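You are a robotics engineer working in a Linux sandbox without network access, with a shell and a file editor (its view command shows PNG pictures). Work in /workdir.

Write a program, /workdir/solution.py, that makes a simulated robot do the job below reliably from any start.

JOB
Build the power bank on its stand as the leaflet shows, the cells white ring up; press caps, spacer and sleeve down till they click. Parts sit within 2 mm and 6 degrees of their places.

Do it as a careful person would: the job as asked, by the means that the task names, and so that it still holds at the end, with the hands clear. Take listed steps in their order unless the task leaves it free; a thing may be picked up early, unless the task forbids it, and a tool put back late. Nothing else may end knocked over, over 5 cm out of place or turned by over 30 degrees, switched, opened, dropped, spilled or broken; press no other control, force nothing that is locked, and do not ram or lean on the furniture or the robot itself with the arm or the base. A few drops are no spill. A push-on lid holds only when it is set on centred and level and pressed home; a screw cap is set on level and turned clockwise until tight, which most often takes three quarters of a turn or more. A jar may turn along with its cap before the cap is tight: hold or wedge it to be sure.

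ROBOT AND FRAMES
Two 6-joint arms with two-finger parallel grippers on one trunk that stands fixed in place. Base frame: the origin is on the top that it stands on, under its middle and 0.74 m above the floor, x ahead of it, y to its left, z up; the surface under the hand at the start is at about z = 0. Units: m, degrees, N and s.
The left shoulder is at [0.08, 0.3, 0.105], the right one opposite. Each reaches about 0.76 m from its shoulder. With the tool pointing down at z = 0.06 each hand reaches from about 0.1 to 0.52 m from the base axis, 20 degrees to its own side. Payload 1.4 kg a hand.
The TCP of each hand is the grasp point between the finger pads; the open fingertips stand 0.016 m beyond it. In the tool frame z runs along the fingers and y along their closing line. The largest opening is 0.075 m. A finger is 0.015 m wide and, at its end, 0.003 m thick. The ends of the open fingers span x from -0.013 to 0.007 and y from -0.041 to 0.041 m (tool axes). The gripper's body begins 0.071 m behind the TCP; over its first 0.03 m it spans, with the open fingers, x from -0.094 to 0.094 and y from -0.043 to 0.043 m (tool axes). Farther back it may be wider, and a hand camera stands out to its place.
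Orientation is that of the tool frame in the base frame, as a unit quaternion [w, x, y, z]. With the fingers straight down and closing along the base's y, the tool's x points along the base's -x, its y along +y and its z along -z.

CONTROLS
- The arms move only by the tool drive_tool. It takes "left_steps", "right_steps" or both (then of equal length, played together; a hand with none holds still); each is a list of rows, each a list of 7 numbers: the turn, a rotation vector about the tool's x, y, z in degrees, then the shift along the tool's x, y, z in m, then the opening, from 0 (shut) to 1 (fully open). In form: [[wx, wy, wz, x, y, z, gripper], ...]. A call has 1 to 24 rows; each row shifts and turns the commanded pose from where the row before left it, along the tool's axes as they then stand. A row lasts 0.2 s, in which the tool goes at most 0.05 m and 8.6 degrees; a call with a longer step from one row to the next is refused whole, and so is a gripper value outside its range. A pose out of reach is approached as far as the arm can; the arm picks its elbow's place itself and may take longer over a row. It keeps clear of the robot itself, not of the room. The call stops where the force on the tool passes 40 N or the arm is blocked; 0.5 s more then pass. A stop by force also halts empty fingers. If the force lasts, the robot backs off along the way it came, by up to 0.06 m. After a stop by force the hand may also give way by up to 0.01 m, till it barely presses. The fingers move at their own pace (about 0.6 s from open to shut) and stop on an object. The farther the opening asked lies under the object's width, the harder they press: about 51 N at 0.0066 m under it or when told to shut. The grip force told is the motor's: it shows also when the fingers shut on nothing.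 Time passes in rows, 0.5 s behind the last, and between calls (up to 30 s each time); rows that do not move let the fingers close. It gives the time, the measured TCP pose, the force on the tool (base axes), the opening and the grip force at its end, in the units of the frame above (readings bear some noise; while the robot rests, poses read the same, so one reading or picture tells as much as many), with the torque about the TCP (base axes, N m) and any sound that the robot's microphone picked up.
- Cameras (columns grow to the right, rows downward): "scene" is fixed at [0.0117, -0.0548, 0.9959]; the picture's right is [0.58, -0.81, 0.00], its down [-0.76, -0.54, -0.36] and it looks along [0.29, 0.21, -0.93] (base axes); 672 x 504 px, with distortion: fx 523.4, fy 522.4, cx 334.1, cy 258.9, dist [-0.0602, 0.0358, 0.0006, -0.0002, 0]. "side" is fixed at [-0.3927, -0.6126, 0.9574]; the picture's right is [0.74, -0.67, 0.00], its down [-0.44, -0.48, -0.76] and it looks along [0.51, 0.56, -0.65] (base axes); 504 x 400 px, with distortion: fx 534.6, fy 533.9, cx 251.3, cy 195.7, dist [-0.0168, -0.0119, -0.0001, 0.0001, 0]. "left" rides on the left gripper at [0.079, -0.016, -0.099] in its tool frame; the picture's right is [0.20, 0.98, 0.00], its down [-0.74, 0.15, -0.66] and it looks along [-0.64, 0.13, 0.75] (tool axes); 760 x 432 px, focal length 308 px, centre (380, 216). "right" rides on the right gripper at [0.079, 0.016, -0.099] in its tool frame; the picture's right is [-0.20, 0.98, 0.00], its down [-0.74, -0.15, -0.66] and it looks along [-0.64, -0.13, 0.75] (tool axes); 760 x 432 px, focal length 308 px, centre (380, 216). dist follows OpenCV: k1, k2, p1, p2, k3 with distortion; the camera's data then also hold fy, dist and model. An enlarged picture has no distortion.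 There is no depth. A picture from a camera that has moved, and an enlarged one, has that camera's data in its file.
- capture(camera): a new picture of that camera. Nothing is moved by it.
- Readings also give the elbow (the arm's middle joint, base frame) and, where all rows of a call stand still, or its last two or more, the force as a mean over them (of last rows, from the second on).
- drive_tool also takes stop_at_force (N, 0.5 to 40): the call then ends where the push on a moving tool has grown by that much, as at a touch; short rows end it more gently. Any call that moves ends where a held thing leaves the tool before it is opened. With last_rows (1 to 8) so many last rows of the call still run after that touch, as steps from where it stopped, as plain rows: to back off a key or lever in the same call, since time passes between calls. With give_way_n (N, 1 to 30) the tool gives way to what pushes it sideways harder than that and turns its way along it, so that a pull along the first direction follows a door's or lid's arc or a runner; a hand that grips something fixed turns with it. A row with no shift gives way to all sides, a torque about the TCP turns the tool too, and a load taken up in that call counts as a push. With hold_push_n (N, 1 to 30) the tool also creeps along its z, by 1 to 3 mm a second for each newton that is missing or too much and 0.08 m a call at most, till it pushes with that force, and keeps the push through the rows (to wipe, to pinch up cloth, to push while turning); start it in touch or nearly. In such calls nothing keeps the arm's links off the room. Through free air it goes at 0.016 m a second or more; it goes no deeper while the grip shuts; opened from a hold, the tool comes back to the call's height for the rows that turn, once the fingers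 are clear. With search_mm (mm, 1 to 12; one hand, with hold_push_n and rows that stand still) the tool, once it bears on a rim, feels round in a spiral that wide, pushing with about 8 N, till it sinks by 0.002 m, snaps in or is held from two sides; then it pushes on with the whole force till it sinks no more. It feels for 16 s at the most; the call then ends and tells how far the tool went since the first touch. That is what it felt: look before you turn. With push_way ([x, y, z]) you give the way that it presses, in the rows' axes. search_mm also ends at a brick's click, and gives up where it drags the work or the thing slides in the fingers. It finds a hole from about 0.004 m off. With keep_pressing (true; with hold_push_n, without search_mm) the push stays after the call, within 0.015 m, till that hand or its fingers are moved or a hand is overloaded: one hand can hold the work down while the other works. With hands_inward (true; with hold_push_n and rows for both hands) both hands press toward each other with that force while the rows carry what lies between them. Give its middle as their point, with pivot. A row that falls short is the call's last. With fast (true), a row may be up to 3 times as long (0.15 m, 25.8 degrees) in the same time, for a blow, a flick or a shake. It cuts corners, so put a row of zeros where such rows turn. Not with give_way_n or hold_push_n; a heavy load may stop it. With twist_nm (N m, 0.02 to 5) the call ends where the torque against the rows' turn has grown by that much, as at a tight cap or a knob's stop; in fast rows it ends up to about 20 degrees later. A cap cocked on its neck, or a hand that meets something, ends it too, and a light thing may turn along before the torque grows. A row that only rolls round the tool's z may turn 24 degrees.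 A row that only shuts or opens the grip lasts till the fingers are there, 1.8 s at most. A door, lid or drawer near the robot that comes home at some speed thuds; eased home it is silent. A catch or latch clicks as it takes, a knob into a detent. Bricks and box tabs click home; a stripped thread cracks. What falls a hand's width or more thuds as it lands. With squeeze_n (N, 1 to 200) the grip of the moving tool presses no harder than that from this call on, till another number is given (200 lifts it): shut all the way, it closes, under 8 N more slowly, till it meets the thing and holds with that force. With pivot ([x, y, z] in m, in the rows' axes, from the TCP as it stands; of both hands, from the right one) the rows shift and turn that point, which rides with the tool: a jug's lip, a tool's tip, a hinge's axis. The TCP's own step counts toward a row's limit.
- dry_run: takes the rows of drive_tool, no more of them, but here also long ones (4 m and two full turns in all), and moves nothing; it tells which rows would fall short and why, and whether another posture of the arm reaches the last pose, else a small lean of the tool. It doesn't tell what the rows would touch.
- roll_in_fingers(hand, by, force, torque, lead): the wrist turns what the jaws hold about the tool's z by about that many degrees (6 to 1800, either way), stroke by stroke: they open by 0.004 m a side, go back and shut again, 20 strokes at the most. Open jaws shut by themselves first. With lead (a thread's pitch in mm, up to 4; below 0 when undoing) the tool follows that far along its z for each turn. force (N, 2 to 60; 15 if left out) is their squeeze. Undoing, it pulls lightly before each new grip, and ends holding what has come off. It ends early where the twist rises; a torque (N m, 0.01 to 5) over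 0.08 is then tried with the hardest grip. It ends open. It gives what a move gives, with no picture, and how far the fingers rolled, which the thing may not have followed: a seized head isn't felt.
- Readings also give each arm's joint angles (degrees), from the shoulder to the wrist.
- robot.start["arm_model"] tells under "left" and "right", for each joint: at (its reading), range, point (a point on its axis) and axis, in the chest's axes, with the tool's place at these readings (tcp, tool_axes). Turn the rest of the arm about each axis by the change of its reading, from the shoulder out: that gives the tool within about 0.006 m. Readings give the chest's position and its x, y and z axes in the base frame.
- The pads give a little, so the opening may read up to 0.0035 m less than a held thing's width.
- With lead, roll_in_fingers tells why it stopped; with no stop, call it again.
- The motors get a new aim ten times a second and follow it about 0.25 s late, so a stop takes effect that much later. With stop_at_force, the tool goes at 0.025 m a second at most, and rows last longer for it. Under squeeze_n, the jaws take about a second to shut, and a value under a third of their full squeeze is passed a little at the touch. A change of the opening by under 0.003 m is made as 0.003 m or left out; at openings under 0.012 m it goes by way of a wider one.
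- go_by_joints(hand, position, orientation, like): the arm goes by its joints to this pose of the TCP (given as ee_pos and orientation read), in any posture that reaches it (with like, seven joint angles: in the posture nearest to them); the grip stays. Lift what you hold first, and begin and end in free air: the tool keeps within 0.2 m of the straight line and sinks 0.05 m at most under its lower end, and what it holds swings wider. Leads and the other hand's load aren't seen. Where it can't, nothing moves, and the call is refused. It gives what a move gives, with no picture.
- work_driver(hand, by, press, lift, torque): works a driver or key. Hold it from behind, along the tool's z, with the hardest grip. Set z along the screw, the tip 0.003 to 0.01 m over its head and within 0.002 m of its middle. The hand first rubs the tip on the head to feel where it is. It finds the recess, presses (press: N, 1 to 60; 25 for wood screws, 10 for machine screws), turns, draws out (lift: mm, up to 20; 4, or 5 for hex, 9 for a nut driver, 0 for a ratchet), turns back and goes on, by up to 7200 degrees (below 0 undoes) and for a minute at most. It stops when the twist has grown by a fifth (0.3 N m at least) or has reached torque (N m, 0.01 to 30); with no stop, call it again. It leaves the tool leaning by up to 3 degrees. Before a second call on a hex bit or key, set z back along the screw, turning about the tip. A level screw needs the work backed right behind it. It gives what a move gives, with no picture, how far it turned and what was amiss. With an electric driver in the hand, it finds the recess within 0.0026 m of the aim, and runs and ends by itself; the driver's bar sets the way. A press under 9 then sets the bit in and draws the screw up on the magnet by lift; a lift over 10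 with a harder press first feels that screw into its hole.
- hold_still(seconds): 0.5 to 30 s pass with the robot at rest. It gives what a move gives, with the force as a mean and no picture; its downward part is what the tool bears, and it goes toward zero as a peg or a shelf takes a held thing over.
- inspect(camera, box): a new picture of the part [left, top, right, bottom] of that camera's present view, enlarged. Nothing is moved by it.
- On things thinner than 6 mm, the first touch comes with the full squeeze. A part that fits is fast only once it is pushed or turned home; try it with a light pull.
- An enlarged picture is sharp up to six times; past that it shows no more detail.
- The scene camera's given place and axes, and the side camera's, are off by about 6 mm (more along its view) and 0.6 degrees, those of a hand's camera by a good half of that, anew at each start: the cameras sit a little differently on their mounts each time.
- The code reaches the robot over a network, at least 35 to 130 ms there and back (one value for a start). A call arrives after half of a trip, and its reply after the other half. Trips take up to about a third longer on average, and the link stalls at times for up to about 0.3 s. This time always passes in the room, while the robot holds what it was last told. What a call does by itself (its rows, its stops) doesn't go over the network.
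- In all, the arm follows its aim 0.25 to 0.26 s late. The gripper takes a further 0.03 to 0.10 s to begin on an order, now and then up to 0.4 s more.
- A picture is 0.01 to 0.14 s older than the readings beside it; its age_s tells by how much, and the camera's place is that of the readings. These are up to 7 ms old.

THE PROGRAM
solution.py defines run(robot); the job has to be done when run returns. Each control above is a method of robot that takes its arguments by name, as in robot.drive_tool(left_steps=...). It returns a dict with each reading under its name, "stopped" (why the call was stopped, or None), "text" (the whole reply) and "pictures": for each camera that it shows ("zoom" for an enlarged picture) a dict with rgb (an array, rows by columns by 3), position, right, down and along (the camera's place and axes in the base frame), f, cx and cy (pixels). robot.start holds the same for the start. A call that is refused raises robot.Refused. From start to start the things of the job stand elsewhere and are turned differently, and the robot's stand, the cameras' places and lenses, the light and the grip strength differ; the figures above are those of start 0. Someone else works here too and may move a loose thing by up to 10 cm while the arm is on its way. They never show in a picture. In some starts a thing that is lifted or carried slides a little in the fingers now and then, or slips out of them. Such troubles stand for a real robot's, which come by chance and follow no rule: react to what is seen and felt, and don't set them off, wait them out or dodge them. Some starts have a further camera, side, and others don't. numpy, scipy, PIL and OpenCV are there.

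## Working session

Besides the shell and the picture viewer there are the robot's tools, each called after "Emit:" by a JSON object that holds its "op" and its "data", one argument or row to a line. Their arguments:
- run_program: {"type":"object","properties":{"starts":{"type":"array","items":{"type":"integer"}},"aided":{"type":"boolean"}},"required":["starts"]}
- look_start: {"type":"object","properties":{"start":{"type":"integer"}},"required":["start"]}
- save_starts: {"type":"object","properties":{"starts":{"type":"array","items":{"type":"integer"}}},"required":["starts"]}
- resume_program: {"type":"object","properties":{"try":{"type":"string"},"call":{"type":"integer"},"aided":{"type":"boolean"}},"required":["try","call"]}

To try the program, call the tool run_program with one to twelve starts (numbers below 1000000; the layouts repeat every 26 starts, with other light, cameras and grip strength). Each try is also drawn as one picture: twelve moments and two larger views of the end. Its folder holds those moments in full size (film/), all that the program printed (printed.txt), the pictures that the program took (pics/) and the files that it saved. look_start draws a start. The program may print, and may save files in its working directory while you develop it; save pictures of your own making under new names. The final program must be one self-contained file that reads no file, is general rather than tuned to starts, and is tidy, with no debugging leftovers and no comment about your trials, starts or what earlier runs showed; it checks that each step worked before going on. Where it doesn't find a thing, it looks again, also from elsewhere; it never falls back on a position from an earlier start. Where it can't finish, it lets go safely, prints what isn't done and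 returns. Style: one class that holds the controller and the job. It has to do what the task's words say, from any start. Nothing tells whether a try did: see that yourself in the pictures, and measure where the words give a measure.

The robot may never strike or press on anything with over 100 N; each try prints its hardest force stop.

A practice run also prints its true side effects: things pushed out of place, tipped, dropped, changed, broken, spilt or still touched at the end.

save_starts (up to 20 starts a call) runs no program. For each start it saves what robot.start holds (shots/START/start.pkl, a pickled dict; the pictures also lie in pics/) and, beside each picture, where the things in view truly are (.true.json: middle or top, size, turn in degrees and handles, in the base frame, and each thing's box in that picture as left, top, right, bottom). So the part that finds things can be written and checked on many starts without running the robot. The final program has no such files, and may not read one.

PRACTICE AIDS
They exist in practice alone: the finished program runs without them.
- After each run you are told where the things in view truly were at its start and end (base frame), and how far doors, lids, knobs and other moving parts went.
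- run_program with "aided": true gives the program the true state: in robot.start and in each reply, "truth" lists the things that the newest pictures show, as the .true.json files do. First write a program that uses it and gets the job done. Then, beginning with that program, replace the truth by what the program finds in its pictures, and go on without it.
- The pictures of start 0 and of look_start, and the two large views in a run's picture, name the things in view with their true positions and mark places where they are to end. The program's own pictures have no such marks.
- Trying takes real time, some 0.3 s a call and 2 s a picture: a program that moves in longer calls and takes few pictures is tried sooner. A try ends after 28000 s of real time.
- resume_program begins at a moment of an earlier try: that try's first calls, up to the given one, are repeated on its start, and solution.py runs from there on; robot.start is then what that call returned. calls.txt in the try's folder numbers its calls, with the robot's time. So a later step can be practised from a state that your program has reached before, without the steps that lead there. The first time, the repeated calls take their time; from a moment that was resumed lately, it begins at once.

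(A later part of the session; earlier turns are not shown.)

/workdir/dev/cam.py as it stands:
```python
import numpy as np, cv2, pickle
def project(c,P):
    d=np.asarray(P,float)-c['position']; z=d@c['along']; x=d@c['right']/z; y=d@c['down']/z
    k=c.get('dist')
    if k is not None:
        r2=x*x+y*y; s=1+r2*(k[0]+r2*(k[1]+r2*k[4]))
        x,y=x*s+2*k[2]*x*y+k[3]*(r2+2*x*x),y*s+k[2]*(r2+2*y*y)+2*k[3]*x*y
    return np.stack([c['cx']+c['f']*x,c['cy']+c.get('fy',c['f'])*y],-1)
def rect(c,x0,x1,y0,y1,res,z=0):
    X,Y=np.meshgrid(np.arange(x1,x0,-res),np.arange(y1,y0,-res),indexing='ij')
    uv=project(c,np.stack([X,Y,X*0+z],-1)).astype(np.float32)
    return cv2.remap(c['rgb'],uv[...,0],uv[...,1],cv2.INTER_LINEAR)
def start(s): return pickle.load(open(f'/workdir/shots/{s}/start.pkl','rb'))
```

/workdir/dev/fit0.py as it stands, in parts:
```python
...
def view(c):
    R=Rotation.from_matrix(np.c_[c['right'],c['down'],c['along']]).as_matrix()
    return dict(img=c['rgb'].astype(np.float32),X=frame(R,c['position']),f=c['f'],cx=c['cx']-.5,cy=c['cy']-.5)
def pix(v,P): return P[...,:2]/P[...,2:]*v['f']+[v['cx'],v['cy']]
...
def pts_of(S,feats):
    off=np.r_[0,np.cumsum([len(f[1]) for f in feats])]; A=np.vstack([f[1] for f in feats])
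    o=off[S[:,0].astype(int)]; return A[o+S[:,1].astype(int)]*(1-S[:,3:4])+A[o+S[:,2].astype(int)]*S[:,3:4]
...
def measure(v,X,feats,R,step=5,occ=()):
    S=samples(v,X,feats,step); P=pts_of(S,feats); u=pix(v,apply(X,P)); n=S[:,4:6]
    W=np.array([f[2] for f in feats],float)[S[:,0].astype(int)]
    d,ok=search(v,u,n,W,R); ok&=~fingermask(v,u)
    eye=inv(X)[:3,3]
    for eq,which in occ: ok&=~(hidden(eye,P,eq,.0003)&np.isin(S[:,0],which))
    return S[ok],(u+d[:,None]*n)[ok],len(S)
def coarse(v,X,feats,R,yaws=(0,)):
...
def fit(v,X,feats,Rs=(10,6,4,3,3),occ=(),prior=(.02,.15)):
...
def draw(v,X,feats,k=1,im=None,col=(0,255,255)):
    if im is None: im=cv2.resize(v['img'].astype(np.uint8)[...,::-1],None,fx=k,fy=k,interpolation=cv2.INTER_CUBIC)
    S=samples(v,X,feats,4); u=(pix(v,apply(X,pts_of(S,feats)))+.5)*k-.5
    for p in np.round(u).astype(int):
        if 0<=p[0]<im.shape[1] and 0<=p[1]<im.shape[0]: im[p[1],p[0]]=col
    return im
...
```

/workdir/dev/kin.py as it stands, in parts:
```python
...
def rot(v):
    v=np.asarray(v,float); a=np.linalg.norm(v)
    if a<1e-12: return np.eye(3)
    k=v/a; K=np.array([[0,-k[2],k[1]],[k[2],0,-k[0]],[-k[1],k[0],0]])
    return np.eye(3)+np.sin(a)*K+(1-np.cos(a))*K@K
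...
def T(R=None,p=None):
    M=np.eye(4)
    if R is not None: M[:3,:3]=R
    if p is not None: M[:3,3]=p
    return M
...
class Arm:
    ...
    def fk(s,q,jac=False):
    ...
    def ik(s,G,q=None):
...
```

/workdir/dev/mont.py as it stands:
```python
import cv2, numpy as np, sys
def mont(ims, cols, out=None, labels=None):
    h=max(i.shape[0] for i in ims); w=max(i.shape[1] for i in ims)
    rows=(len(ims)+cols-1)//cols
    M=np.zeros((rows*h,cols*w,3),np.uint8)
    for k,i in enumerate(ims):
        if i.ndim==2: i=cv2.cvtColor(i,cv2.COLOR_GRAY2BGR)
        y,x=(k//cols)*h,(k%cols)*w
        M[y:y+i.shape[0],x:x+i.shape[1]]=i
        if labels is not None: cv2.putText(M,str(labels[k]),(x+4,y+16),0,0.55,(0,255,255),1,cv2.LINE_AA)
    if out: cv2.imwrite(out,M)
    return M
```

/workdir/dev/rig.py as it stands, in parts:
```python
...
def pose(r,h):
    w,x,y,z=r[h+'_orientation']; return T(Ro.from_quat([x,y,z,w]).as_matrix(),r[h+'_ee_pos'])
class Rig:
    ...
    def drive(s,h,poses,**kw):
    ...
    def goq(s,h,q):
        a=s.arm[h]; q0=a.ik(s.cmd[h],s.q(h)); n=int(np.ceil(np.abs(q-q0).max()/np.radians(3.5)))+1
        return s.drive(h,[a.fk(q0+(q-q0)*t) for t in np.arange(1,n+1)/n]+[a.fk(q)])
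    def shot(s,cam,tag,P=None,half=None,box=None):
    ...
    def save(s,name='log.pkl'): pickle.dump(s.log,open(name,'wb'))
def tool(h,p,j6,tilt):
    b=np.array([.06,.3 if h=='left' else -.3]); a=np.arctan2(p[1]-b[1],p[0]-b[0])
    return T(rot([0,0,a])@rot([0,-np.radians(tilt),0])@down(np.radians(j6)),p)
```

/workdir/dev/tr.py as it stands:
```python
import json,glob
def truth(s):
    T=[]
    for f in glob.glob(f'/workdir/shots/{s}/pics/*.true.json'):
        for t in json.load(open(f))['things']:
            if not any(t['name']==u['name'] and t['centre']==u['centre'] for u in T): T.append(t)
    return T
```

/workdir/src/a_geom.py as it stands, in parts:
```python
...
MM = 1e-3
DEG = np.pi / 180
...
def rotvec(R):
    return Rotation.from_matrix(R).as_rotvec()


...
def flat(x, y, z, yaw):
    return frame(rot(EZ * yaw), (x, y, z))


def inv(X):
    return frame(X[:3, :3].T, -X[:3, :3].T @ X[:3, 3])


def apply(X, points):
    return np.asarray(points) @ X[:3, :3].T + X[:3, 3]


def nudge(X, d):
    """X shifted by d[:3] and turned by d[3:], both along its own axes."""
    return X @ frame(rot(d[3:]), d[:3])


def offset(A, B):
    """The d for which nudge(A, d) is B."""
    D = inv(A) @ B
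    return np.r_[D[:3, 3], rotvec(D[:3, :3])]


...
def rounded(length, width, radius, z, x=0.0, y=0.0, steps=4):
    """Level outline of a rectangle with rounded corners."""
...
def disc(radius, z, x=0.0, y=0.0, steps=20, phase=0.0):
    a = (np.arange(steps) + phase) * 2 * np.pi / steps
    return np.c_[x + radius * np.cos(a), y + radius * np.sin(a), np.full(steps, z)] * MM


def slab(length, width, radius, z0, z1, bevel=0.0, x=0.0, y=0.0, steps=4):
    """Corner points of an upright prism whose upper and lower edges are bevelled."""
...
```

View /workdir/v/a.png

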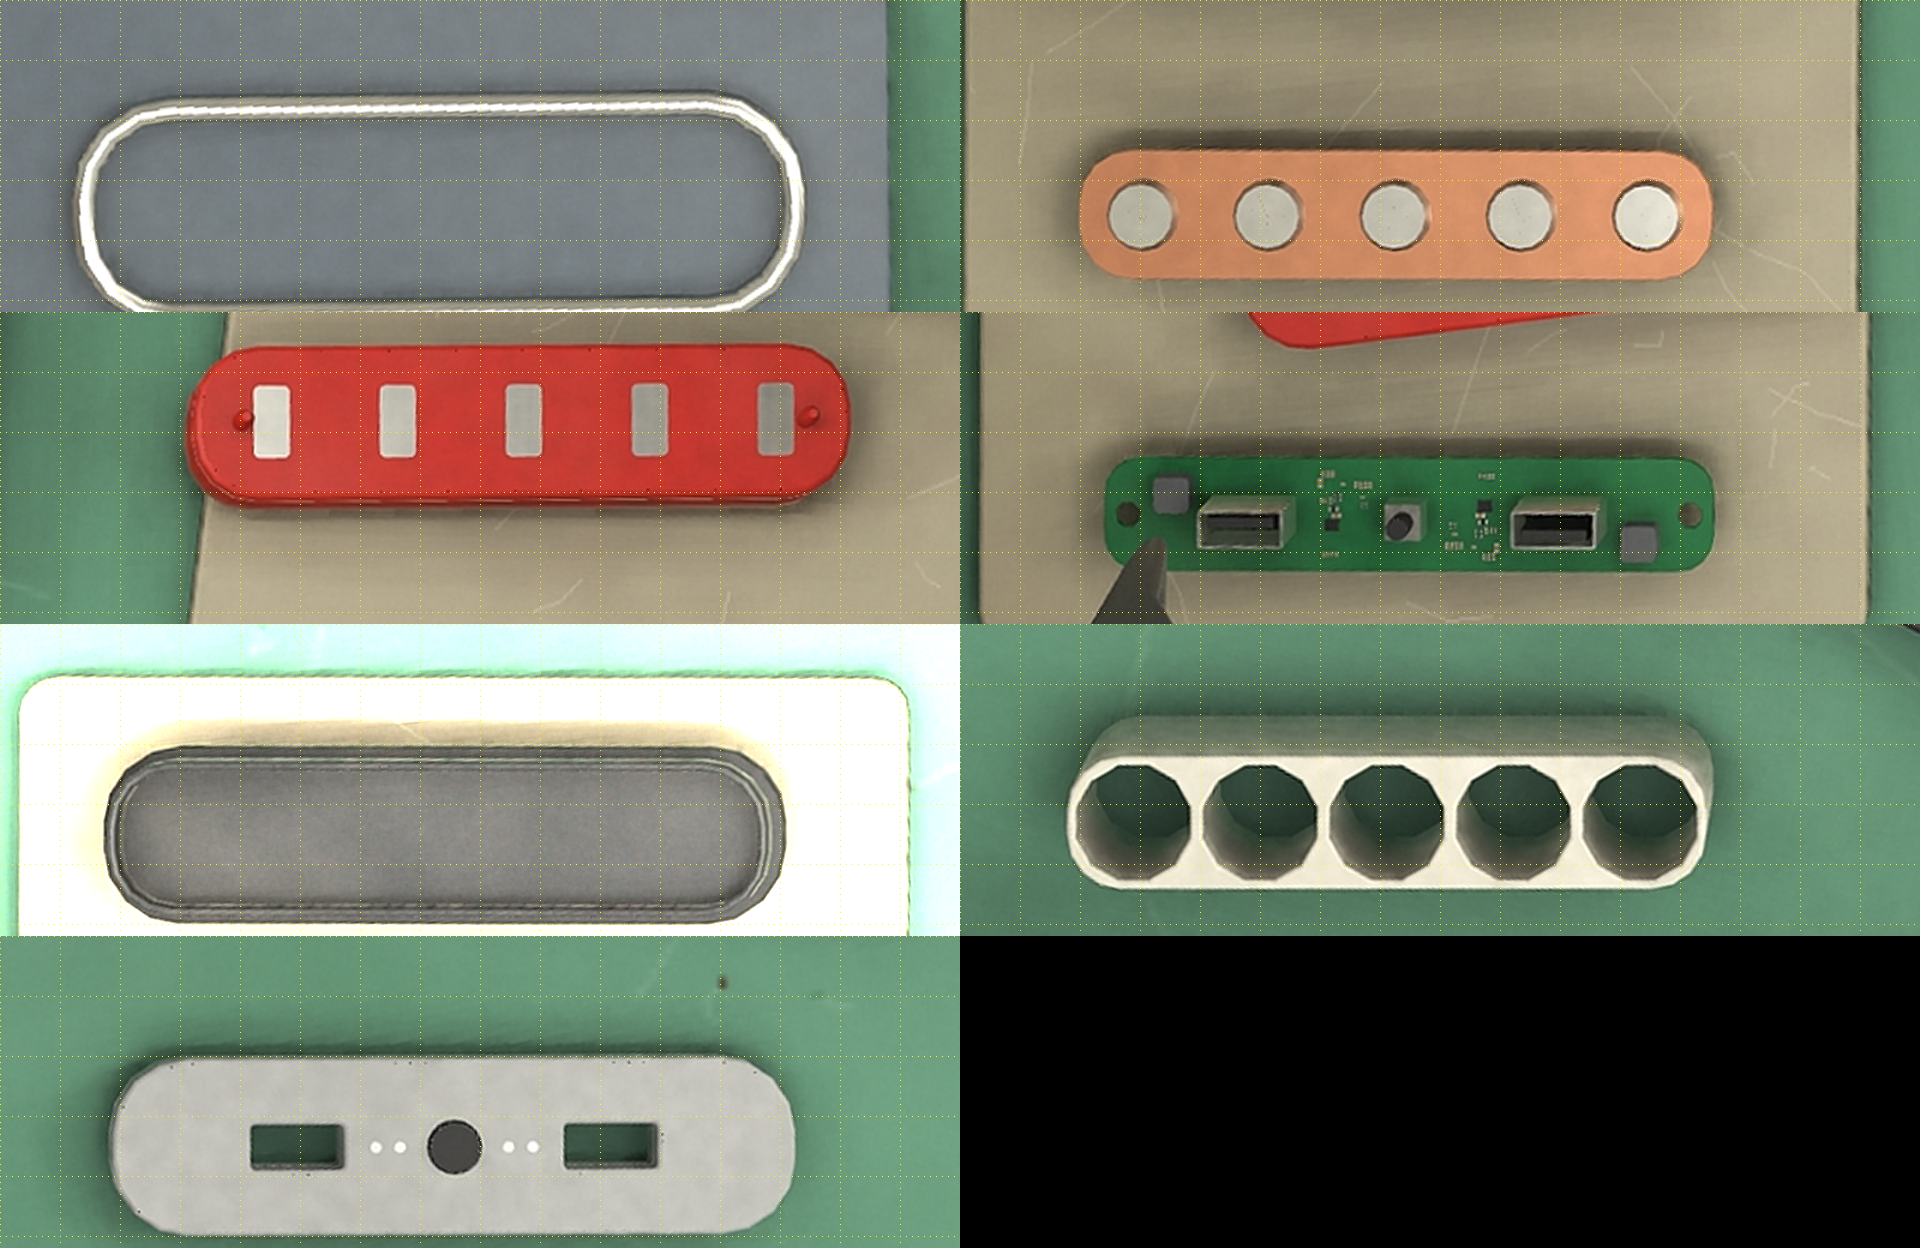

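```bash
cd /workdir; cat > dev/shapes0.py <<'E'
from fit0 import *
from scipy.optimize import least_squares
from scipy.sparse import lil_matrix
XS=np.arange(-2,3)*21.
def stand(p): return [('hull',slab(150,p['W'],p['r'],0,p['h'],p['b']),(-.3,-.7,1))]+([('loop',rounded(p['Lo'],p['Wo'],p['ro'],p['zo']),(.5,.5,0)),('loop',rounded(p['Li'],p['Wi'],p['ri'],p['zi']),(-.5,-.5,0))])
def plate(p): return [('hull',slab(p['L'],p['W'],p['r'],0,p['h']),(1,-.6,-.4))]+[('hull',np.vstack([disc(p['r0'],p['h'],x),disc(p['r1'],3,x)]),(-.9,.1,.8)) for x in XS]
def bridge(p): return [('hull',np.vstack([slab(p['L'],p['W'],p['r'],0,p['h'],p['b'])]),(1,-1,0))]+[('loop',rounded(p['tl'],p['tw'],1,p['h']+.1,x),(0,.5,.5)) for x in XS]
def board(p): return [('hull',slab(p['L'],p['W'],p['r'],0,1.6),(-1,.6,0))]+[('loop',disc(p['hr'],1.6,x),(1,-.6,0)) for x in (-47,47)]+[('hull',slab(p['ul'],p['uw'],.3,1.6,p['uh'],0,x*p['ux']),(1,-.8,0)) for x in (-1,1)]
def foot(p): return [('hull',np.vstack([slab(113.4,p['W'],p['r'],0,p['h'],p['b']),slab(p['L2'],p['W2'],p['r2'],5,p['h2'],.3)]),(-.4,-.4,-.2))]
def dust(p): return [('hull',slab(20,p['W'],p['r'],9-p['h'],9,p['b']),(1,-.4,-.6))]
SH=dict(steel=(stand,dict(W=80,r=3,h=15,b=.8,Lo=121,Wo=37,ro=17,zo=16,Li=115,Wi=31,ri=14,zi=16)),
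 copper=(plate,dict(L=105.3,W=21.4,r=9.5,h=1,r0=6,r1=5.3)),
 red=(bridge,dict(L=110,W=26,r=11.5,h=10,b=.6,tl=6,tw=12)),
 green=(board,dict(L=102,W=19,r=6,hr=2,ul=14,uw=6.5,uh=9,ux=26)),
 black=(foot,dict(W=29.4,r=13,h=4,b=.8,L2=110,W2=26,r2=11.5,h2=10)),
 orange=(dust,dict(W=12,r=2,h=4,b=.6)))
def fm(v):
    im=cv2.GaussianBlur(v['img'],(0,0),1); m=((im.max(2)<95)&(im.max(2)-im.min(2)<22)).astype(np.uint8)
    # finger cones in tool frame
    return m
def fingers(v,Xtool,w):
    m=np.zeros(v['img'].shape[:2],np.uint8)
    for s in (-1,1):
        P=np.array([[x,s*(w/2*1e3+y),z] for z,xs,ys in ((19,(-6,5),(-3,6)),(-5,(-12,12),(-3,11)),(-60,(-30,30),(-3,34))) for x in xs for y in ys])*MM
        u=pix(v,apply(inv(v['X'])@Xtool,P)); cv2.fillConvexPoly(m,cv2.convexHull(u.astype(np.float32)).astype(np.int32),1)
    v['fm']=m
def refine(fn,p,obs,sig=1.,rounds=3):
    keys=list(p); p0=np.array([p[k] for k in keys],float); pv=p0.copy()
    for rd in range(rounds):
        F=fn(dict(zip(keys,pv))); M=[measure(o['v'],o['X'],F,3,step=6) for o in obs]
        def res(x):
            F=fn(dict(zip(keys,x[:len(keys)]))); out=[]
            for i,(o,(S,m,_)) in enumerate(zip(obs,M)):
                X=nudge(o['X'],x[len(keys)+6*i:][:6]*[MM,MM,MM,DEG,DEG,DEG]); out.append(np.sum((m-pix(o['v'],apply(X,pts_of(S,F))))*S[:,4:6],1))
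            return np.r_[np.concatenate(out),(x[:len(keys)]-p0)/sig*.5,x[len(keys):]*.01]
        r=least_squares(res,np.r_[pv,np.zeros(6*len(obs))],loss='cauchy',f_scale=.5,max_nfev=12)
        pv=r.x[:len(keys)]
        for i,o in enumerate(obs): o['X']=nudge(o['X'],r.x[len(keys)+6*i:][:6]*[MM,MM,MM,DEG,DEG,DEG])
    sd=np.sqrt(np.diag(np.linalg.inv(r.jac.T@r.jac)))[:len(keys)]*.5
    print('  ',' '.join(f'{k}={a:.2f}({b:.2f})' for k,a,b in zip(keys,pv,sd)),'mad',np.median(np.abs(r.fun)).round(3))
    return dict(zip(keys,pv))
E
cat > /tmp/a.py <<'E'
import sys; sys.path.insert(0,'dev')
from shapes0 import *
from mont import mont
from tr import truth
from rig import pose
L=pickle.load(open('runs/008_start8/log.pkl','rb')); Tr=truth(8)
ims=[]; ALL={}
for n,(fn,p) in SH.items():
    ts=[t for t in Tr if t['name'].startswith(n)]; t=ts[0] if n!='orange' else [t for t in ts if t['centre'][0]>.2][0]
    Xo=flat(*t['centre'][:2],t['foot_top_z'][0],t['yaw']*DEG); obs=[]
    for l in L:
        if l[0]=='pic' and l[2]==n+'z':
            v=view(l[3]); fingers(v,pose(l[4],'left'),.075); X0=inv(v['X'])@Xo; F=fn(p)
            X=coarse(v,X0,F,45,yaws=np.array([-4,0,4])*DEG); X,q,rms,sd=fit(v,X,F)
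            obs.append(dict(v=v,X=X,X0=X0,r=l[4]))
    print(n); p=refine(fn,p,obs); F=fn(p)
    for o in obs:
        o['X'],q,rms,sd=fit(o['v'],o['X'],F,Rs=(3,3))
        Tt=Xo@inv(o['X'])@inv(o['v']['X'])@pose(o['r'],'left'); Tm=pose(o['r'],'left')
        print('   ',o['r']['left_joint angles'],'q%.2f rms%.2f'%(q,rms),(Tt[:3,3]-Tm[:3,3])*1e3,rotvec(Tt[:3,:3]@Tm[:3,:3].T)/DEG)
    ALL[n]=(p,[(o['X'],o['r'],o['v']['X']) for o in obs],Xo)
    for o in obs[1:4:2]: ims.append(draw(o['v'],o['X'],F))
pickle.dump(ALL,open('/tmp/all.pkl','wb'))
mont(ims,3,'v/a.png')
E
time python3 /tmp/a.py
```

```text
steel
   W=79.99(0.11) r=5.68(0.21) h=2.39(0.88) b=0.42(0.58) Lo=121.52(0.18) Wo=37.32(0.08) ro=16.65(0.18) zo=5.41(0.55) Li=114.99(0.19) Wi=30.76(0.07) ri=13.12(0.22) zi=5.21(0.55) mad 0.14
    [49.2, 19.5, 0.0, 88.8, 70.9, 89.8, -93.1] q0.91 rms0.20 [11.4317 -1.6051 -6.5145] [ 3.0316 -2.6418 -2.6006]
    [48.1, 28.0, 0.0, 77.4, 74.4, 89.8, -45.8] q0.82 rms0.23 [ 7.4308  0.462  -7.3206] [ 2.6963 -2.1122 -3.0427]
    [43.3, 32.0, 0.0, 72.0, 76.3, 89.8, -0.8] q0.83 rms0.16 [ 2.0313  1.2885 -9.7848] [ 2.4212 -2.1323 -3.0576]
    [43.1, 13.4, 0.0, 98.0, 49.6, 89.5, -0.6] q0.76 rms0.18 [  1.2936   1.9529 -11.0849] [ 3.055 -2.456 -1.936]
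    [38.2, 28.4, 0.0, 76.9, 74.5, 89.9, 44.4] q0.83 rms0.22 [ -2.274   -1.3573 -11.8989] [ 2.5058 -2.3901 -2.999 ]
    [36.2, 21.4, 0.0, 88.2, 71.1, 89.8, 92.1] q0.84 rms0.21 [ -1.8594  -5.4316 -13.2152] [ 2.5873 -2.5529 -3.2016]
copper
   L=105.24(0.07) W=21.44(0.04) r=8.82(0.07) h=1.23(0.04) r0=5.82(0.01) r1=5.18(0.03) mad 0.107
    [22.5, -5.3, 0.0, 126.0, 59.1, 89.6, -89.8] q0.88 rms0.20 [8.27   3.441  4.1576] [ 3.514  -1.1348 -3.4226]
    [19.8, 2.2, 0.0, 118.3, 59.5, 89.7, -43.9] q0.92 rms0.19 [2.1163 3.8136 3.4267] [ 3.3092 -1.945  -3.6342]
    [12.7, 5.1, 0.0, 115.5, 59.0, 89.7, -0.8] q0.83 rms0.17 [-2.3299  2.9181  0.9728] [ 2.5158 -1.543  -3.8895]
    [12.6, -13.8, 0.0, 132.6, 41.2, 89.3, -0.7] q0.98 rms0.15 [-3.7002  3.7    -0.6686] [ 3.4028 -1.1478 -2.371 ]
    [5.6, 2.2, 0.0, 118.6, 58.9, 89.9, 42.0] q0.99 rms0.16 [-5.4976 -1.0897 -1.0756] [ 2.7372 -1.7987 -3.7613]
    [2.3, -5.2, 0.0, 125.5, 59.3, 89.9, 88.4] q0.99 rms0.16 [-3.1456 -5.2868 -2.0564] [ 3.1287 -0.9268 -3.8335]
red
   L=109.54(0.07) W=25.38(0.04) r=10.67(0.06) h=10.34(0.06) b=0.96(0.07) tl=6.25(0.02) tw=12.18(0.03) mad 0.096
    [23.5, 9.5, 0.0, 110.6, 59.7, 89.5, -91.7] q0.98 rms0.16 [7.4614 2.8223 4.7286] [ 3.4272 -2.0178 -2.9669]
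    [21.6, 16.6, 0.0, 101.2, 61.8, 89.6, -45.0] q1.00 rms0.16 [3.9301 3.2165 3.9425] [ 3.3303 -0.1864 -3.4021]
    [15.9, 19.6, 0.0, 97.2, 63.0, 89.6, -0.7] q0.90 rms0.14 [-2.0442  1.6537  1.7834] [ 2.8712 -0.8369 -3.3914]
    [15.7, 1.9, 0.0, 118.6, 39.3, 89.2, -0.6] q1.00 rms0.13 [-3.0477  2.1227 -0.168 ] [ 3.565  -1.1415 -2.05  ]
    [10.2, 16.7, 0.0, 101.2, 61.8, 89.7, 43.5] q1.00 rms0.15 [-4.5355 -2.3225 -0.6245] [ 3.109  -0.8105 -3.3595]
    [7.8, 9.4, 0.0, 110.0, 60.1, 89.7, 91.1] q0.99 rms0.15 [-2.7365 -6.0962 -1.4221] [ 3.2114 -1.7317 -3.3776]
green
   L=101.80(0.12) W=18.52(0.04) r=5.79(0.07) hr=1.84(0.04) ul=14.22(0.07) uw=6.59(0.05) uh=10.20(0.05) ux=26.18(0.04) mad 0.143
    [16.8, 18.3, 0.0, 99.2, 62.2, 89.5, -92.7] q0.74 rms0.21 [7.1572 3.5178 2.662 ] [ 1.9075  0.0549 -3.1215]
    [15.2, 25.7, 0.0, 88.5, 65.3, 89.5, -45.6] q0.91 rms0.17 [1.0876 3.1989 3.9211] [ 2.3659 -1.652  -4.0176]
    [10.5, 28.8, 0.0, 83.6, 67.2, 89.6, -0.5] q0.73 rms0.24 [-4.7577  0.1444  1.7781] [ 3.211  -2.0836 -3.5374]
    [10.2, 10.4, 0.0, 108.6, 40.4, 89.2, -0.4] q0.76 rms0.18 [-5.5031  0.7343  0.1493] [ 3.3858 -2.2874 -2.5086]
    [5.2, 25.5, 0.0, 88.5, 66.0, 89.6, 44.4] q0.95 rms0.21 [-6.4714 -4.0335 -0.1172] [ 2.9637 -1.7965 -3.7304]
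    [3.1, 18.0, 0.0, 99.3, 62.1, 89.6, 92.2] q0.89 rms0.19 [-1.8831 -7.926  -2.3081] [ 4.4267 -0.0954 -3.9427]
black
   W=29.40(0.09) r=12.42(0.08) h=4.99(1.17) b=0.61(0.59) L2=109.55(0.33) W2=25.96(0.25) r2=10.95(0.24) h2=9.59(0.67) mad 0.084
    [27.7, -17.8, 0.0, 135.8, 62.1, 89.7, -86.8] q1.00 rms0.11 [9.3798 4.3553 4.4762] [ 3.1397 -0.9568 -3.3846]
    [23.8, -10.4, 0.0, 130.1, 60.1, 89.8, -42.3] q0.86 rms0.17 [2.3792 9.0495 5.7244] [ 1.6388 -2.529  -4.2347]
    [15.0, -7.5, 0.0, 127.3, 59.6, 89.8, -1.0] q0.79 rms0.14 [-4.0177  4.5774  2.5049] [ 2.7951 -2.8574 -3.6974]
    [14.4, -28.5, 0.0, 136.5, 52.7, 89.1, -1.0] q0.87 rms0.14 [-5.9375  6.6465  2.879 ] [ 3.4819  0.2392 -2.7181]
    [6.2, -11.0, 0.0, 125.0, 65.9, 89.9, 40.2] q0.94 rms0.15 [-15.4767  -0.1392  -3.1818] [  3.0663 -10.6012  -3.1561]
    [1.3, -19.1, 0.0, 131.1, 67.9, 90.0, 85.4] q1.00 rms0.11 [-3.6079 -4.4673 -1.6751] [ 3.3175 -0.7483 -3.8254]
orange
   W=11.99(0.09) r=2.65(0.08) h=3.72(0.67) b=0.32(0.36) mad 0.054
    [65.5, 2.1, 0.0, 115.9, 61.4, 89.5, -90.6] q1.00 rms0.13 [11.4729 -4.0126  4.8052] [ 2.0152 -5.5446 -3.1716]
    [63.2, 9.3, 0.0, 107.8, 62.3, 89.5, -44.3] q0.94 rms0.13 [10.3964 10.9098  1.8902] [-8.5978 -3.3455 -3.1615]
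    [57.0, 12.2, 0.0, 104.0, 63.1, 89.5, -0.6] q1.00 rms0.09 [5.2543 1.6459 0.5679] [ 1.9202 -2.7233 -3.784 ]
    [56.7, -5.9, 0.0, 123.6, 42.3, 89.2, -0.6] q0.80 rms0.16 [-17.1593  -3.0506   2.4348] [ 10.5093 -17.8813   5.4371]
    [50.7, 8.9, 0.0, 108.3, 62.1, 89.6, 43.1] q1.00 rms0.10 [ 1.6566 -0.238  -1.2248] [ 2.4897 -2.3136 -3.2923]
    [48.1, 2.4, 0.0, 115.9, 61.1, 89.6, 90.8] q1.00 rms0.08 [ 0.7998 -3.82   -2.7418] [ 2.717  -2.9697 -3.3727]
real	0m9.870s
user	0m16.049s
sys	0m0.479s
```

```bash
cd /workdir; cat > /tmp/b.py <<'E'
import sys; sys.path.insert(0,'dev')
from shapes0 import *
from rig import pose,Arm,J
ALL=pickle.load(open('/tmp/all.pkl','rb')); st=pickle.load(open('shots/8/start.pkl','rb')); a=Arm(st,'left')
names=['steel','copper','red','green']; D=[]
for i,n in enumerate(names):
    for X,r,Xc in ALL[n][1]:
        Tm=pose(r,'left'); q=a.ik(Tm,np.radians(r['left_joint angles'])[J]); D.append((i,X,q,inv(Tm)@Xc,Tm))
print('ik vs joints',np.round([np.degrees(d[2])-np.array(r['left_joint angles'])[J] for d,(X,r,_) in zip(D,ALL['steel'][1])],2))
print('mount',D[0][3],D[7][3])
U=np.array([MM]*3+[DEG]*3)
for mode in ('joint','joint+tool','base+tool','joint+base+tool','joint+tcp'):
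    def res(x):
        out=[]
        for i,X,q,Mt,Tm in D:
            Xo=nudge(ALL[names[i]][2],np.r_[x[24+4*i:][:3]*MM,0,0,x[27+4*i]*DEG])
            Tt=a.fk(q+x[:6]*DEG) if 'joint' in mode else Tm.copy()
            if 'tcp' in mode: Tt[:3,3]=Tm[:3,3]
            if 'base' in mode or 'tcp' in mode: Tt[:3,3]+=x[12:15]*MM
            if 'base' in mode: Tt[:3,:3]=rot(x[15:18]*DEG)@Tt[:3,:3]
            if 'tool' in mode: Tt=nudge(Tt,np.r_[0,0,0,x[18:21]*DEG])
            out.append(offset(Xo,nudge(Tt@Mt,x[6:12]*U)@X)/U*[1,1,1,1,2,3])
        pr=np.r_[x[:6]/10,x[6:9]/4,x[9:12]/.4,x[12:24]/10,x[24:]/np.tile([.4,.4,.5,.4],4)]; pr[26]/=30
        return np.r_[np.concatenate(out),pr*.5]
    r=least_squares(res,np.zeros(40),loss='soft_l1'); x=r.x
    print(mode,'rms',np.sqrt((r.fun[:-40].reshape(-1,6)**2).mean(0))/[1,1,1,1,2,3],'\n  dq',x[:6],'cam',x[6:12],'\n  base',x[12:18],'tool',x[18:21],'stand',x[24:28])
# hysteresis: vision vs reading
L=pickle.load(open('runs/008_start8/log.pkl','rb')); p=ALL['steel'][0]; F=stand(p); Xo=ALL['steel'][2]; prev=None
for l in L:
    if l[0]=='pic' and l[2].startswith('hys'):
        v=view(l[3]); Tm=pose(l[4],'left'); fingers(v,Tm,.075)
        if prev is None: X=coarse(v,inv(v['X'])@Xo,F,30,yaws=np.array([-4,0,4])*DEG); E0=None
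        else: X=inv(v['X'])@prev
        X,q,rms,sd=fit(v,X,F,Rs=(6,4,3,3)); prev=v['X']@X
        if l[2]!=E0: print('\n',l[2],end=' '); E0=l[2]; P0=prev; k=0
        k+=1
        if k%2==0: print((offset(P0,prev)/U)[[0,1,2,5]].round(2).tolist(),end='')
E
python3 /tmp/b.py
```

```text
ik vs joints [[ 0.01 -0.   -0.03 -0.06 -0.03  0.02]
 [-0.03  0.1  -0.09  0.08  0.09  0.07]
 [-0.08  0.05 -0.02 -0.04 -0.03 -0.02]
 [-0.03  0.1  -0.1   0.02 -0.02  0.05]
 [-0.   -0.02 -0.   -0.09 -0.08 -0.12]
 [ 0.01  0.09 -0.   -0.07  0.04 -0.09]]
mount [[ 0.2026 -0.7385 -0.6431  0.0785]
 [ 0.9793  0.1522  0.1338 -0.0162]
 [-0.0009 -0.6569  0.754  -0.0996]
 [ 0.      0.      0.      1.    ]] [[ 0.2022 -0.7374 -0.6445  0.079 ]
 [ 0.9793  0.1521  0.1332 -0.0166]
 [-0.0002 -0.6582  0.7529 -0.0994]
 [ 0.      0.      0.      1.    ]]
joint rms [0.594  0.3922 0.5034 0.6719 0.5077 0.2019] 
  dq [ 2.0161  0.1897  0.0497 -0.5518  3.6322 -1.6986] cam [ 2.4532 -2.1927 -5.4238  0.1417 -0.3096 -0.3138] 
  base [-0.  0. -0.  0.  0.  0.] tool [-0. -0. -0.] stand [ 0.4175 -4.0328 10.9829 -0.6534]
joint+tool rms [0.5912 0.3911 0.5042 0.6713 0.5091 0.2015] 
  dq [ 2.024   0.1918  0.0488 -0.5509  3.6462 -1.8152] cam [ 1.5949 -2.3522 -5.4513  0.0732  0.0246  0.0034] 
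  base [-0. -0. -0. -0. -0. -0.] tool [ 0.4925 -0.0305 -0.1343] stand [ 0.4193 -4.0358 10.9823 -0.6639]
base+tool rms [1.0302 0.7752 1.9681 0.7866 0.4479 0.4801] 
  dq [0. 0. 0. 0. 0. 0.] cam [ 3.8013 -1.0235 -5.9018  0.0942  0.0873  0.0394] 
  base [ 1.6444 -2.3976 -2.0356  2.9061 -1.66   -1.5104] tool [ 0.1779 -0.2002  1.8495] stand [-1.2734 -2.9715 11.2567 -0.3778]
joint+base+tool rms [0.4849 0.3558 0.4859 0.677  0.4454 0.1975] 
  dq [ 1.0655  0.3098  0.1701 -0.0124  3.6857 -1.9833] cam [ 1.4312 -1.9627 -5.4998  0.0673  0.026  -0.0008] 
  base [ 1.582  -6.5552  0.6279 -0.3189 -0.7985  0.184 ] tool [ 0.5903 -0.1268  0.61  ] stand [ 0.0074 -0.0105 10.8467 -0.4304]
joint+tcp rms [0.889  0.6376 1.9678 0.6789 0.4993 0.1986] 
  dq [ 1.3401 -0.0896 -0.0918 -0.0895  3.6674 -2.1713] cam [ 4.9837 -1.3807 -5.3666  0.1239 -0.3754 -0.4092] 
  base [ 2.0312 -2.521  -1.4382  0.     -0.     -0.    ] tool [-0.  0.  0.] stand [-0.6041 -1.4555 11.189  -0.4267]

 hys0 [0.71, -0.74, -0.13, -0.22][0.59, -1.19, -0.48, -0.26][-0.17, -1.0, -0.74, -0.21][-0.96, 0.43, -0.44, 0.09][-0.65, 0.97, -0.06, 0.1][-0.53, 1.59, 0.24, 0.14][-0.07, 1.98, 0.73, 0.09][1.47, 0.59, 0.88, -0.27][1.26, -0.13, 0.48, -0.25]
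 hys1 [-0.59, -0.1, 0.01, 0.04][-0.77, 0.15, -0.1, 0.06][-0.9, 0.1, -0.06, 0.06][-0.65, 0.1, 0.27, 0.05][-0.7, 0.07, 0.82, 0.03][-0.54, 0.12, 1.02, 0.05][-0.04, 0.23, 1.09, 0.01][0.2, 0.41, 0.79, 0.02][0.03, 0.26, 0.33, 0.08]
 hys2 [0.02, -0.15, -0.11, 0.05][-0.56, 0.68, 0.1, 0.12][-1.1, 0.72, -0.23, 0.11][-0.7, 0.88, -0.07, 0.13][-0.36, 0.24, -0.14, 0.15][0.29, 0.17, 0.18, -0.0][0.75, 0.02, 0.23, -0.1][0.83, 0.08, -0.07, -0.02][0.56, 0.47, -0.06, 0.05]
 hys3 [-0.69, -0.14, -0.13, -0.0][-0.97, -0.29, -0.38, 0.19][-1.0, 0.03, -0.49, 0.18][-0.7, 0.86, -0.49, 0.17][-0.2, 0.65, -0.23, 0.04][-0.13, 0.85, -0.18, 0.0][0.35, 0.48, 0.26, -0.13][-0.33, 0.23, 0.05, -0.08][-0.5, -0.0, -0.18, 0.02]
 hys4 [-0.22, 0.43, -0.08, -0.03][0.31, 0.65, 0.03, 0.03][0.15, 0.47, -0.01, 0.06][1.01, -0.09, 0.23, 0.03][0.99, -0.41, 0.12, 0.01][0.84, -0.44, 0.08, 0.07][0.53, -0.91, 0.21, 0.07][0.36, -0.39, 0.11, -0.03][0.06, -0.22, -0.02, 0.03]
 hys5 [0.02, 0.16, 0.11, 0.06][0.05, -0.08, -0.05, -0.02][-0.31, -0.16, -0.04, -0.08][-0.48, -0.02, 0.35, -0.06][-0.3, 0.21, 0.05, -0.04][-0.29, 0.23, -0.16, -0.07][0.01, 0.12, -0.09, -0.03][-0.09, 0.02, -0.02, 0.09][0.14, 0.02, -0.03, 0.06]
```

```bash
cd /workdir
cat > solution.py <<'E'
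import sys; sys.path.insert(0,'/workdir/dev')
from rig import *
def run(robot):
    g=Rig(robot)
    try: body(robot,g)
    finally: g.save()
def body(robot,g):
    Tr=robot.start['truth']; h='left'; a=g.arm[h]; rng=np.random.default_rng(0)
    p=np.array([t['centre'] for t in Tr if t['name'].startswith('steel')][0])
    g.goq(h,a.ik(tool(h,np.r_[p[:2],.11],0,15)))
    G0=tool(h,np.r_[p[:2],.055],-45,0); q0=a.ik(G0); g.goq(h,q0)
    db=np.radians([.45,1.0,.8,.5,.55,.45])
    V={'plain':[0,0],
       'd1':[2.5*(-.8)**k for k in range(10)]+[0],
       'd2':[2*(-.75)**(k//2) for k in range(14)]+[0],
       'd3':[(2.0-k*.09)*(-1)**k for k in range(18)]+[0],
       'd4':[(1.6-k//2*.13)*(-1)**(k//2) for k in range(20)]+[0]}
    for n,seq in V.items():
        for i in range(14):
            G=G0.copy(); G[:3,3]+=rng.uniform(-.002,.002,3); q=a.ik(G,q0)
            g.drive(h,[a.fk(q+db*s*np.array([1,1,-1,1,1,1])) for s in seq]); g.shot(h,n)
    for j in range(6):
        g.drive(h,[a.fk(q0+db*s) for s in V['d2']])
        for d in np.r_[np.arange(1,16),np.arange(14,-8,-1)]:
            q=q0.copy(); q[j]+=db[j]*d/6; g.drive(h,[a.fk(q)]*2); g.log.append(('ramp',j))
E
cat > /tmp/b.py <<'E'
import sys; sys.path.insert(0,'dev')
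from shapes0 import *
from rig import pose,Arm,J
import glob
ALL=pickle.load(open('/tmp/all.pkl','rb')); st=pickle.load(open('shots/8/start.pkl','rb')); a=Arm(st,'left'); U=np.array([MM]*3+[DEG]*3)
L=pickle.load(open(sorted(glob.glob('runs/*/log.pkl'))[-1],'rb')); p=ALL['steel'][0]; F=stand(p); Xo=ALL['steel'][2]; prev=None
D={};RR={}
for l in L:
    if l[0]=='move':
        Tm=pose(l[3],'left'); q=a.ik(Tm,np.radians(l[3]['left_joint angles'])[J]); C=l[2]; qc=a.ik(C,q); fo=l[3]['left_contact_force']
    if l[0]=='ramp': RR.setdefault(l[1],[]).append((qc[l[1]]/DEG,q[l[1]]/DEG))
    if l[0]=='pic':
        v=view(l[3]); fingers(v,Tm,.075)
        X=coarse(v,inv(v['X'])@Xo,F,30,yaws=np.array([-4,0,4])*DEG) if prev is None else inv(v['X'])@prev
        X,_,rms,sd=fit(v,X,F,Rs=(6,4,3,3)); prev=v['X']@X
        D.setdefault(l[2],[]).append(np.r_[(q-qc)/DEG,(Tm[:3,3]-C[:3,3])/MM,(Tm[:3,3]-C[:3,3]-prev[:3,3]+Xo[:3,3])/MM,-(prev[:3,3]-Xo[:3,3])/MM])
np.set_printoptions(precision=2)
for n,d in D.items():
    d=np.array(d)[1:]; print(n,'lag',d[:,:6].mean(0),'sd',d[:,:6].std(0),'read-cmd sd',d[:,6:9].std(0),'true-cmd',d[:,9:12].std(0),'true-read',d[:,12:].std(0))
for j,r in RR.items():
    r=np.array(r); print(j,'step %.2f'%(r[1,0]-r[0,0]),'lag0 %.2f'%(r[0,1]-r[0,0]),' '.join('%d'%round(x*100) for x in r[:,1]-r[0,1]))
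E
```

```text
(no output)
```

Emit:
{"op": "run_program", "data": {
  "starts": [8],
  "aided": true
}}

```text
start 8: the program ran to its end; ended at 475 s after 370 calls; force stops 0; side effects: none; picture: runs/009_start8/film.png
truly, at the start (base frame, m): steel assembly stand middle [0.333, 0.049, 0.009], turned -94.0 degrees; copper contact plate middle [0.297, 0.247, 0.015], turned -95.0 degrees; purple round cell middle [-0.005, -0.161, 0.033], turned -149.0 degrees; purple round cell middle [0.153, -0.16, 0.033], turned -177.0 degrees; purple round cell middle [0.276, -0.065, 0.033], turned 93.0 degrees; purple round cell middle [0.141, 0.006, 0.033], turned 80.0 degrees; purple round cell middle [0.446, -0.124, 0.033], turned 169.0 degrees; red cell bridge middle [0.361, 0.216, 0.013], turned 78.0 degrees; green charger board middle [0.409, 0.238, 0.018], turned -95.0 degrees; black foot cap middle [0.241, 0.252, 0.018], turned -95.0 degrees; white cell spacer middle [0.442, -0.025, 0.011], turned -117.0 degrees; blue metal sleeve middle [0.193, -0.277, 0.015], turned 87.0 degrees; grey top cap middle [0.294, -0.188, 0.004], turned -88.0 degrees; orange dust cap middle [0.216, 0.065, 0.005], turned 85.0 degrees; orange dust cap middle [0.182, 0.052, 0.005], turned -18.0 degrees; long parts board middle [0.325, 0.245, 0.007], turned -95.0 degrees
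truly, at the end (base frame, m): steel assembly stand middle [0.333, 0.049, 0.009], turned -94.0 degrees; copper contact plate middle [0.297, 0.247, 0.015], turned -95.0 degrees; purple round cell middle [-0.005, -0.161, 0.033], turned -149.0 degrees; purple round cell middle [0.153, -0.16, 0.033], turned -177.0 degrees; purple round cell middle [0.276, -0.065, 0.033], turned 93.0 degrees; purple round cell middle [0.141, 0.006, 0.033], turned 80.0 degrees; purple round cell middle [0.446, -0.124, 0.033], turned 169.0 degrees; red cell bridge middle [0.361, 0.216, 0.013], turned 78.0 degrees; green charger board middle [0.409, 0.238, 0.018], turned -95.0 degrees; black foot cap middle [0.241, 0.252, 0.018], turned -95.0 degrees; white cell spacer middle [0.442, -0.025, 0.011], turned -117.0 degrees; blue metal sleeve middle [0.193, -0.277, 0.015], turned 87.0 degrees; grey top cap middle [0.294, -0.188, 0.004], turned -88.0 degrees; orange dust cap middle [0.216, 0.065, 0.005], turned 85.0 degrees; orange dust cap middle [0.182, 0.052, 0.005], turned -18.0 degrees; new socket board middle [0.289, -0.355, 0.015], turned -90.0 degrees
```

```bash
cd /workdir; python3 /tmp/b.py
```

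```text
plain lag [-0.27 -0.92  0.55 -0.38 -0.53  0.2 ] sd [0.13 0.28 0.51 0.28 0.01 0.12] read-cmd sd [1.22 1.14 1.53] true-cmd [1.24 1.27 1.49] true-read [0.13 0.35 0.44]
d1 lag [ 0.15  0.28  0.28 -0.14 -0.01  0.17] sd [0.09 0.25 0.1  0.11 0.09 0.1 ] read-cmd sd [0.52 0.38 1.38] true-cmd [0.77 0.48 1.7 ] true-read [0.48 0.36 0.9 ]
d2 lag [ 0.23  0.37  0.13  0.03 -0.06  0.01] sd [0.07 0.16 0.23 0.17 0.07 0.14] read-cmd sd [0.49 0.61 1.07] true-cmd [0.65 0.71 1.41] true-read [0.23 0.42 0.86]
d3 lag [ 0.26  0.3   0.21 -0.04 -0.14  0.1 ] sd [0.06 0.29 0.18 0.14 0.02 0.09] read-cmd sd [0.54 0.6  1.59] true-cmd [0.71 0.93 1.93] true-read [0.29 0.65 0.79]
d4 lag [ 0.28 -0.2   0.67 -0.27 -0.25 -0.11] sd [0.06 0.15 0.19 0.11 0.07 0.13] read-cmd sd [0.51 0.46 0.95] true-cmd [0.64 0.47 1.08] true-read [0.33 0.25 0.34]
0 step 0.08 lag0 0.34 0 0 7 6 6 10 11 11 14 16 24 32 44 45 46 47 47 47 51 42 36 36 35 35 35 24 22 18 18 16 7 7 5 4 2 -7 -9
1 step 0.17 lag0 -0.50 0 -8 -8 -7 0 -7 -4 8 12 48 50 54 109 115 132 133 131 126 147 142 141 129 131 127 126 121 123 116 116 116 123 123 117 119 37 34 33
2 step 0.13 lag0 0.91 0 -8 -12 -9 5 -5 11 11 23 31 70 72 73 80 99 103 96 98 91 94 93 91 113 83 71 77 75 81 83 20 -2 -17 -9 -8 -32 -32 -51
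3 step 0.08 lag0 -0.62 0 1 5 5 0 0 0 22 33 17 19 19 19 58 58 58 58 54 54 59 58 57 58 58 58 58 59 39 36 36 37 37 23 25 24 27 27
4 step 0.09 lag0 -0.42 0 11 11 11 11 11 11 23 23 23 11 46 57 57 57 57 57 57 57 57 57 45 45 45 45 45 45 45 45 45 33 33 33 33 33 33 33
5 step 0.07 lag0 -0.24 0 1 1 1 0 8 8 9 9 9 9 9 22 23 22 22 23 23 23 43 41 41 36 34 38 38 38 33 27 27 27 27 27 38 38 36 -27
```

```bash
cd /workdir
cat > solution.py <<'E'
import sys; sys.path.insert(0,'/workdir/dev')
from rig import *
from cam import project
def run(robot):
    g=Rig(robot)
    try: body(robot,g)
    finally: g.save()
def body(robot,g):
    h='left'; a=g.arm[h]
    def zoom(cam,P,k):
        c=robot.start['pictures'][cam]; H,W=c['rgb'].shape[:2]; u,v=project(c,P)
        g.shot(cam,cam,box=[u-W/2/k,v-H/2/k,u+W/2/k,v+H/2/k])
    for j6,w in ((0,1),(90,1),(-90,.3),(0,.3)):
        g.g[h]=w
        g.goq(h,np.radians([70,-30,125,-5,90,j6])); g.drive(h,[g.cmd[h]]*3)
        M=pose(g.r,h); print(M)
        for cam in ('scene','side'):
            zoom(cam,(M@[-.02,0,-.08,1])[:3],2.5); zoom(cam,(M@[-.01,0,-.025,1])[:3],6)
E
cat > /tmp/b.py <<'E'
import sys; sys.path.insert(0,'dev')
from shapes0 import *
from rig import pose
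from mont import mont
import glob
L=pickle.load(open(sorted(glob.glob('runs/*/log.pkl'))[-1],'rb')); P=[l for l in L if l[0]=='pic' and l[1]=='scene']
ims=[]
for k,l in enumerate(P[:6]):
    v=view(l[3]); M=pose(l[4],'left'); X=inv(v['X'])@M; big=k%2==0; s=.45 if big else .2
    a,z=np.meshgrid((np.arange(600)-300)*s,(np.arange(560))*s-(230 if big else 90))
    if k//2==0: Q=np.stack([a*0-20,a,z],-1)
    else: Q=np.stack([a-20,a*0,z],-1)
    u=pix(v,apply(X,Q*MM)).astype(np.float32); im=cv2.remap(v['img'],u[...,0],u[...,1],cv2.INTER_CUBIC); im=np.clip((np.maximum(im,0)/255)**.6*255,0,255).astype(np.uint8)[...,::-1].copy()
    A=Q[0,:,1 if k//2==0 else 0]; Z=Q[:,0,2]; st=20 if big else 10
    for t in range(-240,200,st):
        if A[0]<t<A[-1]: j=np.abs(A-t).argmin(); im[::5,j]=(0,255,255); cv2.putText(im,str(t),(j,550),0,.4,(0,0,255))
        if Z[0]<t<Z[-1]: j=np.abs(Z-t).argmin(); im[j,::5]=(0,255,255); cv2.putText(im,str(t),(0,j),0,.4,(0,0,255))
    ims.append(im); print(inv(X)[:3,3])
mont(ims[0::2]+ims[1::2],3,'v/a.png')
E
```

```text
(no output)
```

Emit:
{"op": "run_program", "data": {
  "starts": [25]
}}

```text
start 25: the program ran to its end; ended at 38 s after 29 calls; force stops 0; side effects: none; picture: runs/010_start25/film.png
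truly, at the start (base frame, m): steel assembly stand middle [0.264, 0.1, 0.009], turned -90.0 degrees; copper contact plate middle [0.259, 0.317, 0.015], turned -96.0 degrees; purple round cell middle [0.393, 0.065, 0.033], turned 36.0 degrees; purple round cell middle [0.185, -0.212, 0.033], turned 161.0 degrees; purple round cell middle [0.331, 0.035, 0.033], turned 92.0 degrees; purple round cell middle [0.377, -0.138, 0.033], turned -107.0 degrees; purple round cell middle [0.14, 0.103, 0.033], turned 151.0 degrees; red cell bridge middle [0.386, 0.164, 0.008], turned -126.0 degrees; green charger board middle [0.37, 0.304, 0.018], turned -96.0 degrees; black foot cap middle [0.203, 0.323, 0.018], turned -96.0 degrees; white cell spacer middle [0.06, -0.145, 0.011], turned -60.0 degrees; blue metal sleeve middle [0.186, -0.119, 0.015], turned 176.0 degrees; grey top cap middle [0.058, 0.141, 0.004], turned -67.0 degrees; orange dust cap middle [0.266, -0.211, 0.005], turned 62.0 degrees; orange dust cap middle [0.21, -0.011, 0.005], turned -109.0 degrees; red parts bin middle [0.545, 0.397, 0.063], turned -94.0 degrees
truly, at the end (base frame, m): steel assembly stand middle [0.264, 0.1, 0.009], turned -90.0 degrees; copper contact plate middle [0.259, 0.317, 0.015], turned -96.0 degrees; purple round cell middle [0.393, 0.065, 0.033], turned 36.0 degrees; purple round cell middle [0.185, -0.212, 0.033], turned 161.0 degrees; purple round cell middle [0.331, 0.035, 0.033], turned 92.0 degrees; purple round cell middle [0.377, -0.138, 0.033], turned -107.0 degrees; purple round cell middle [0.14, 0.103, 0.033], turned 151.0 degrees; red cell bridge middle [0.386, 0.164, 0.008], turned -126.0 degrees; green charger board middle [0.37, 0.304, 0.018], turned -96.0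 degrees; black foot cap middle [0.203, 0.323, 0.018], turned -96.0 degrees; white cell spacer middle [0.06, -0.145, 0.011], turned -60.0 degrees; blue metal sleeve middle [0.186, -0.119, 0.015], turned 176.0 degrees; grey top cap middle [0.058, 0.141, 0.004], turned -67.0 degrees; orange dust cap middle [0.266, -0.211, 0.005], turned 62.0 degrees; orange dust cap middle [0.21, -0.011, 0.005], turned -109.0 degrees; new socket board middle [0.239, -0.305, 0.015], turned -90.0 degrees
[[-0.0147  0.9366  0.3502  0.1913]
 [ 0.0136  0.3504 -0.9365 -0.0555]
 [-0.9998 -0.009  -0.0179  0.3263]
 [ 0.      0.      0.      1.    ]]
[[-0.9368  0.0126  0.3496  0.1499]
 [-0.3493  0.0181 -0.9368 -0.0709]
 [-0.0181 -0.9998 -0.0126  0.3696]
 [ 0.      0.      0.      1.    ]]
[[ 0.9375  0.0099  0.3479  0.2318]
 [ 0.348  -0.0069 -0.9375 -0.0405]
 [-0.0069  0.9999 -0.0099  0.3705]
 [ 0.      0.      0.      1.    ]]
[[ 0.0153  0.94    0.3408  0.1892]
 [ 0.0169  0.3406 -0.9401 -0.0555]
 [-0.9997  0.0201 -0.0107  0.3266]
 [ 0.      0.      0.      1.    ]]
```

```bash
cd /workdir; python3 /tmp/b.py
```

```text
[-0.7024 -0.02   -0.0129]
[-0.7024 -0.02   -0.0129]
[-0.0423 -0.6587 -0.0086]
[-0.0423 -0.6587 -0.0086]
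[-0.0615  0.6581 -0.0068]
[-0.0615  0.6581 -0.0068]
```

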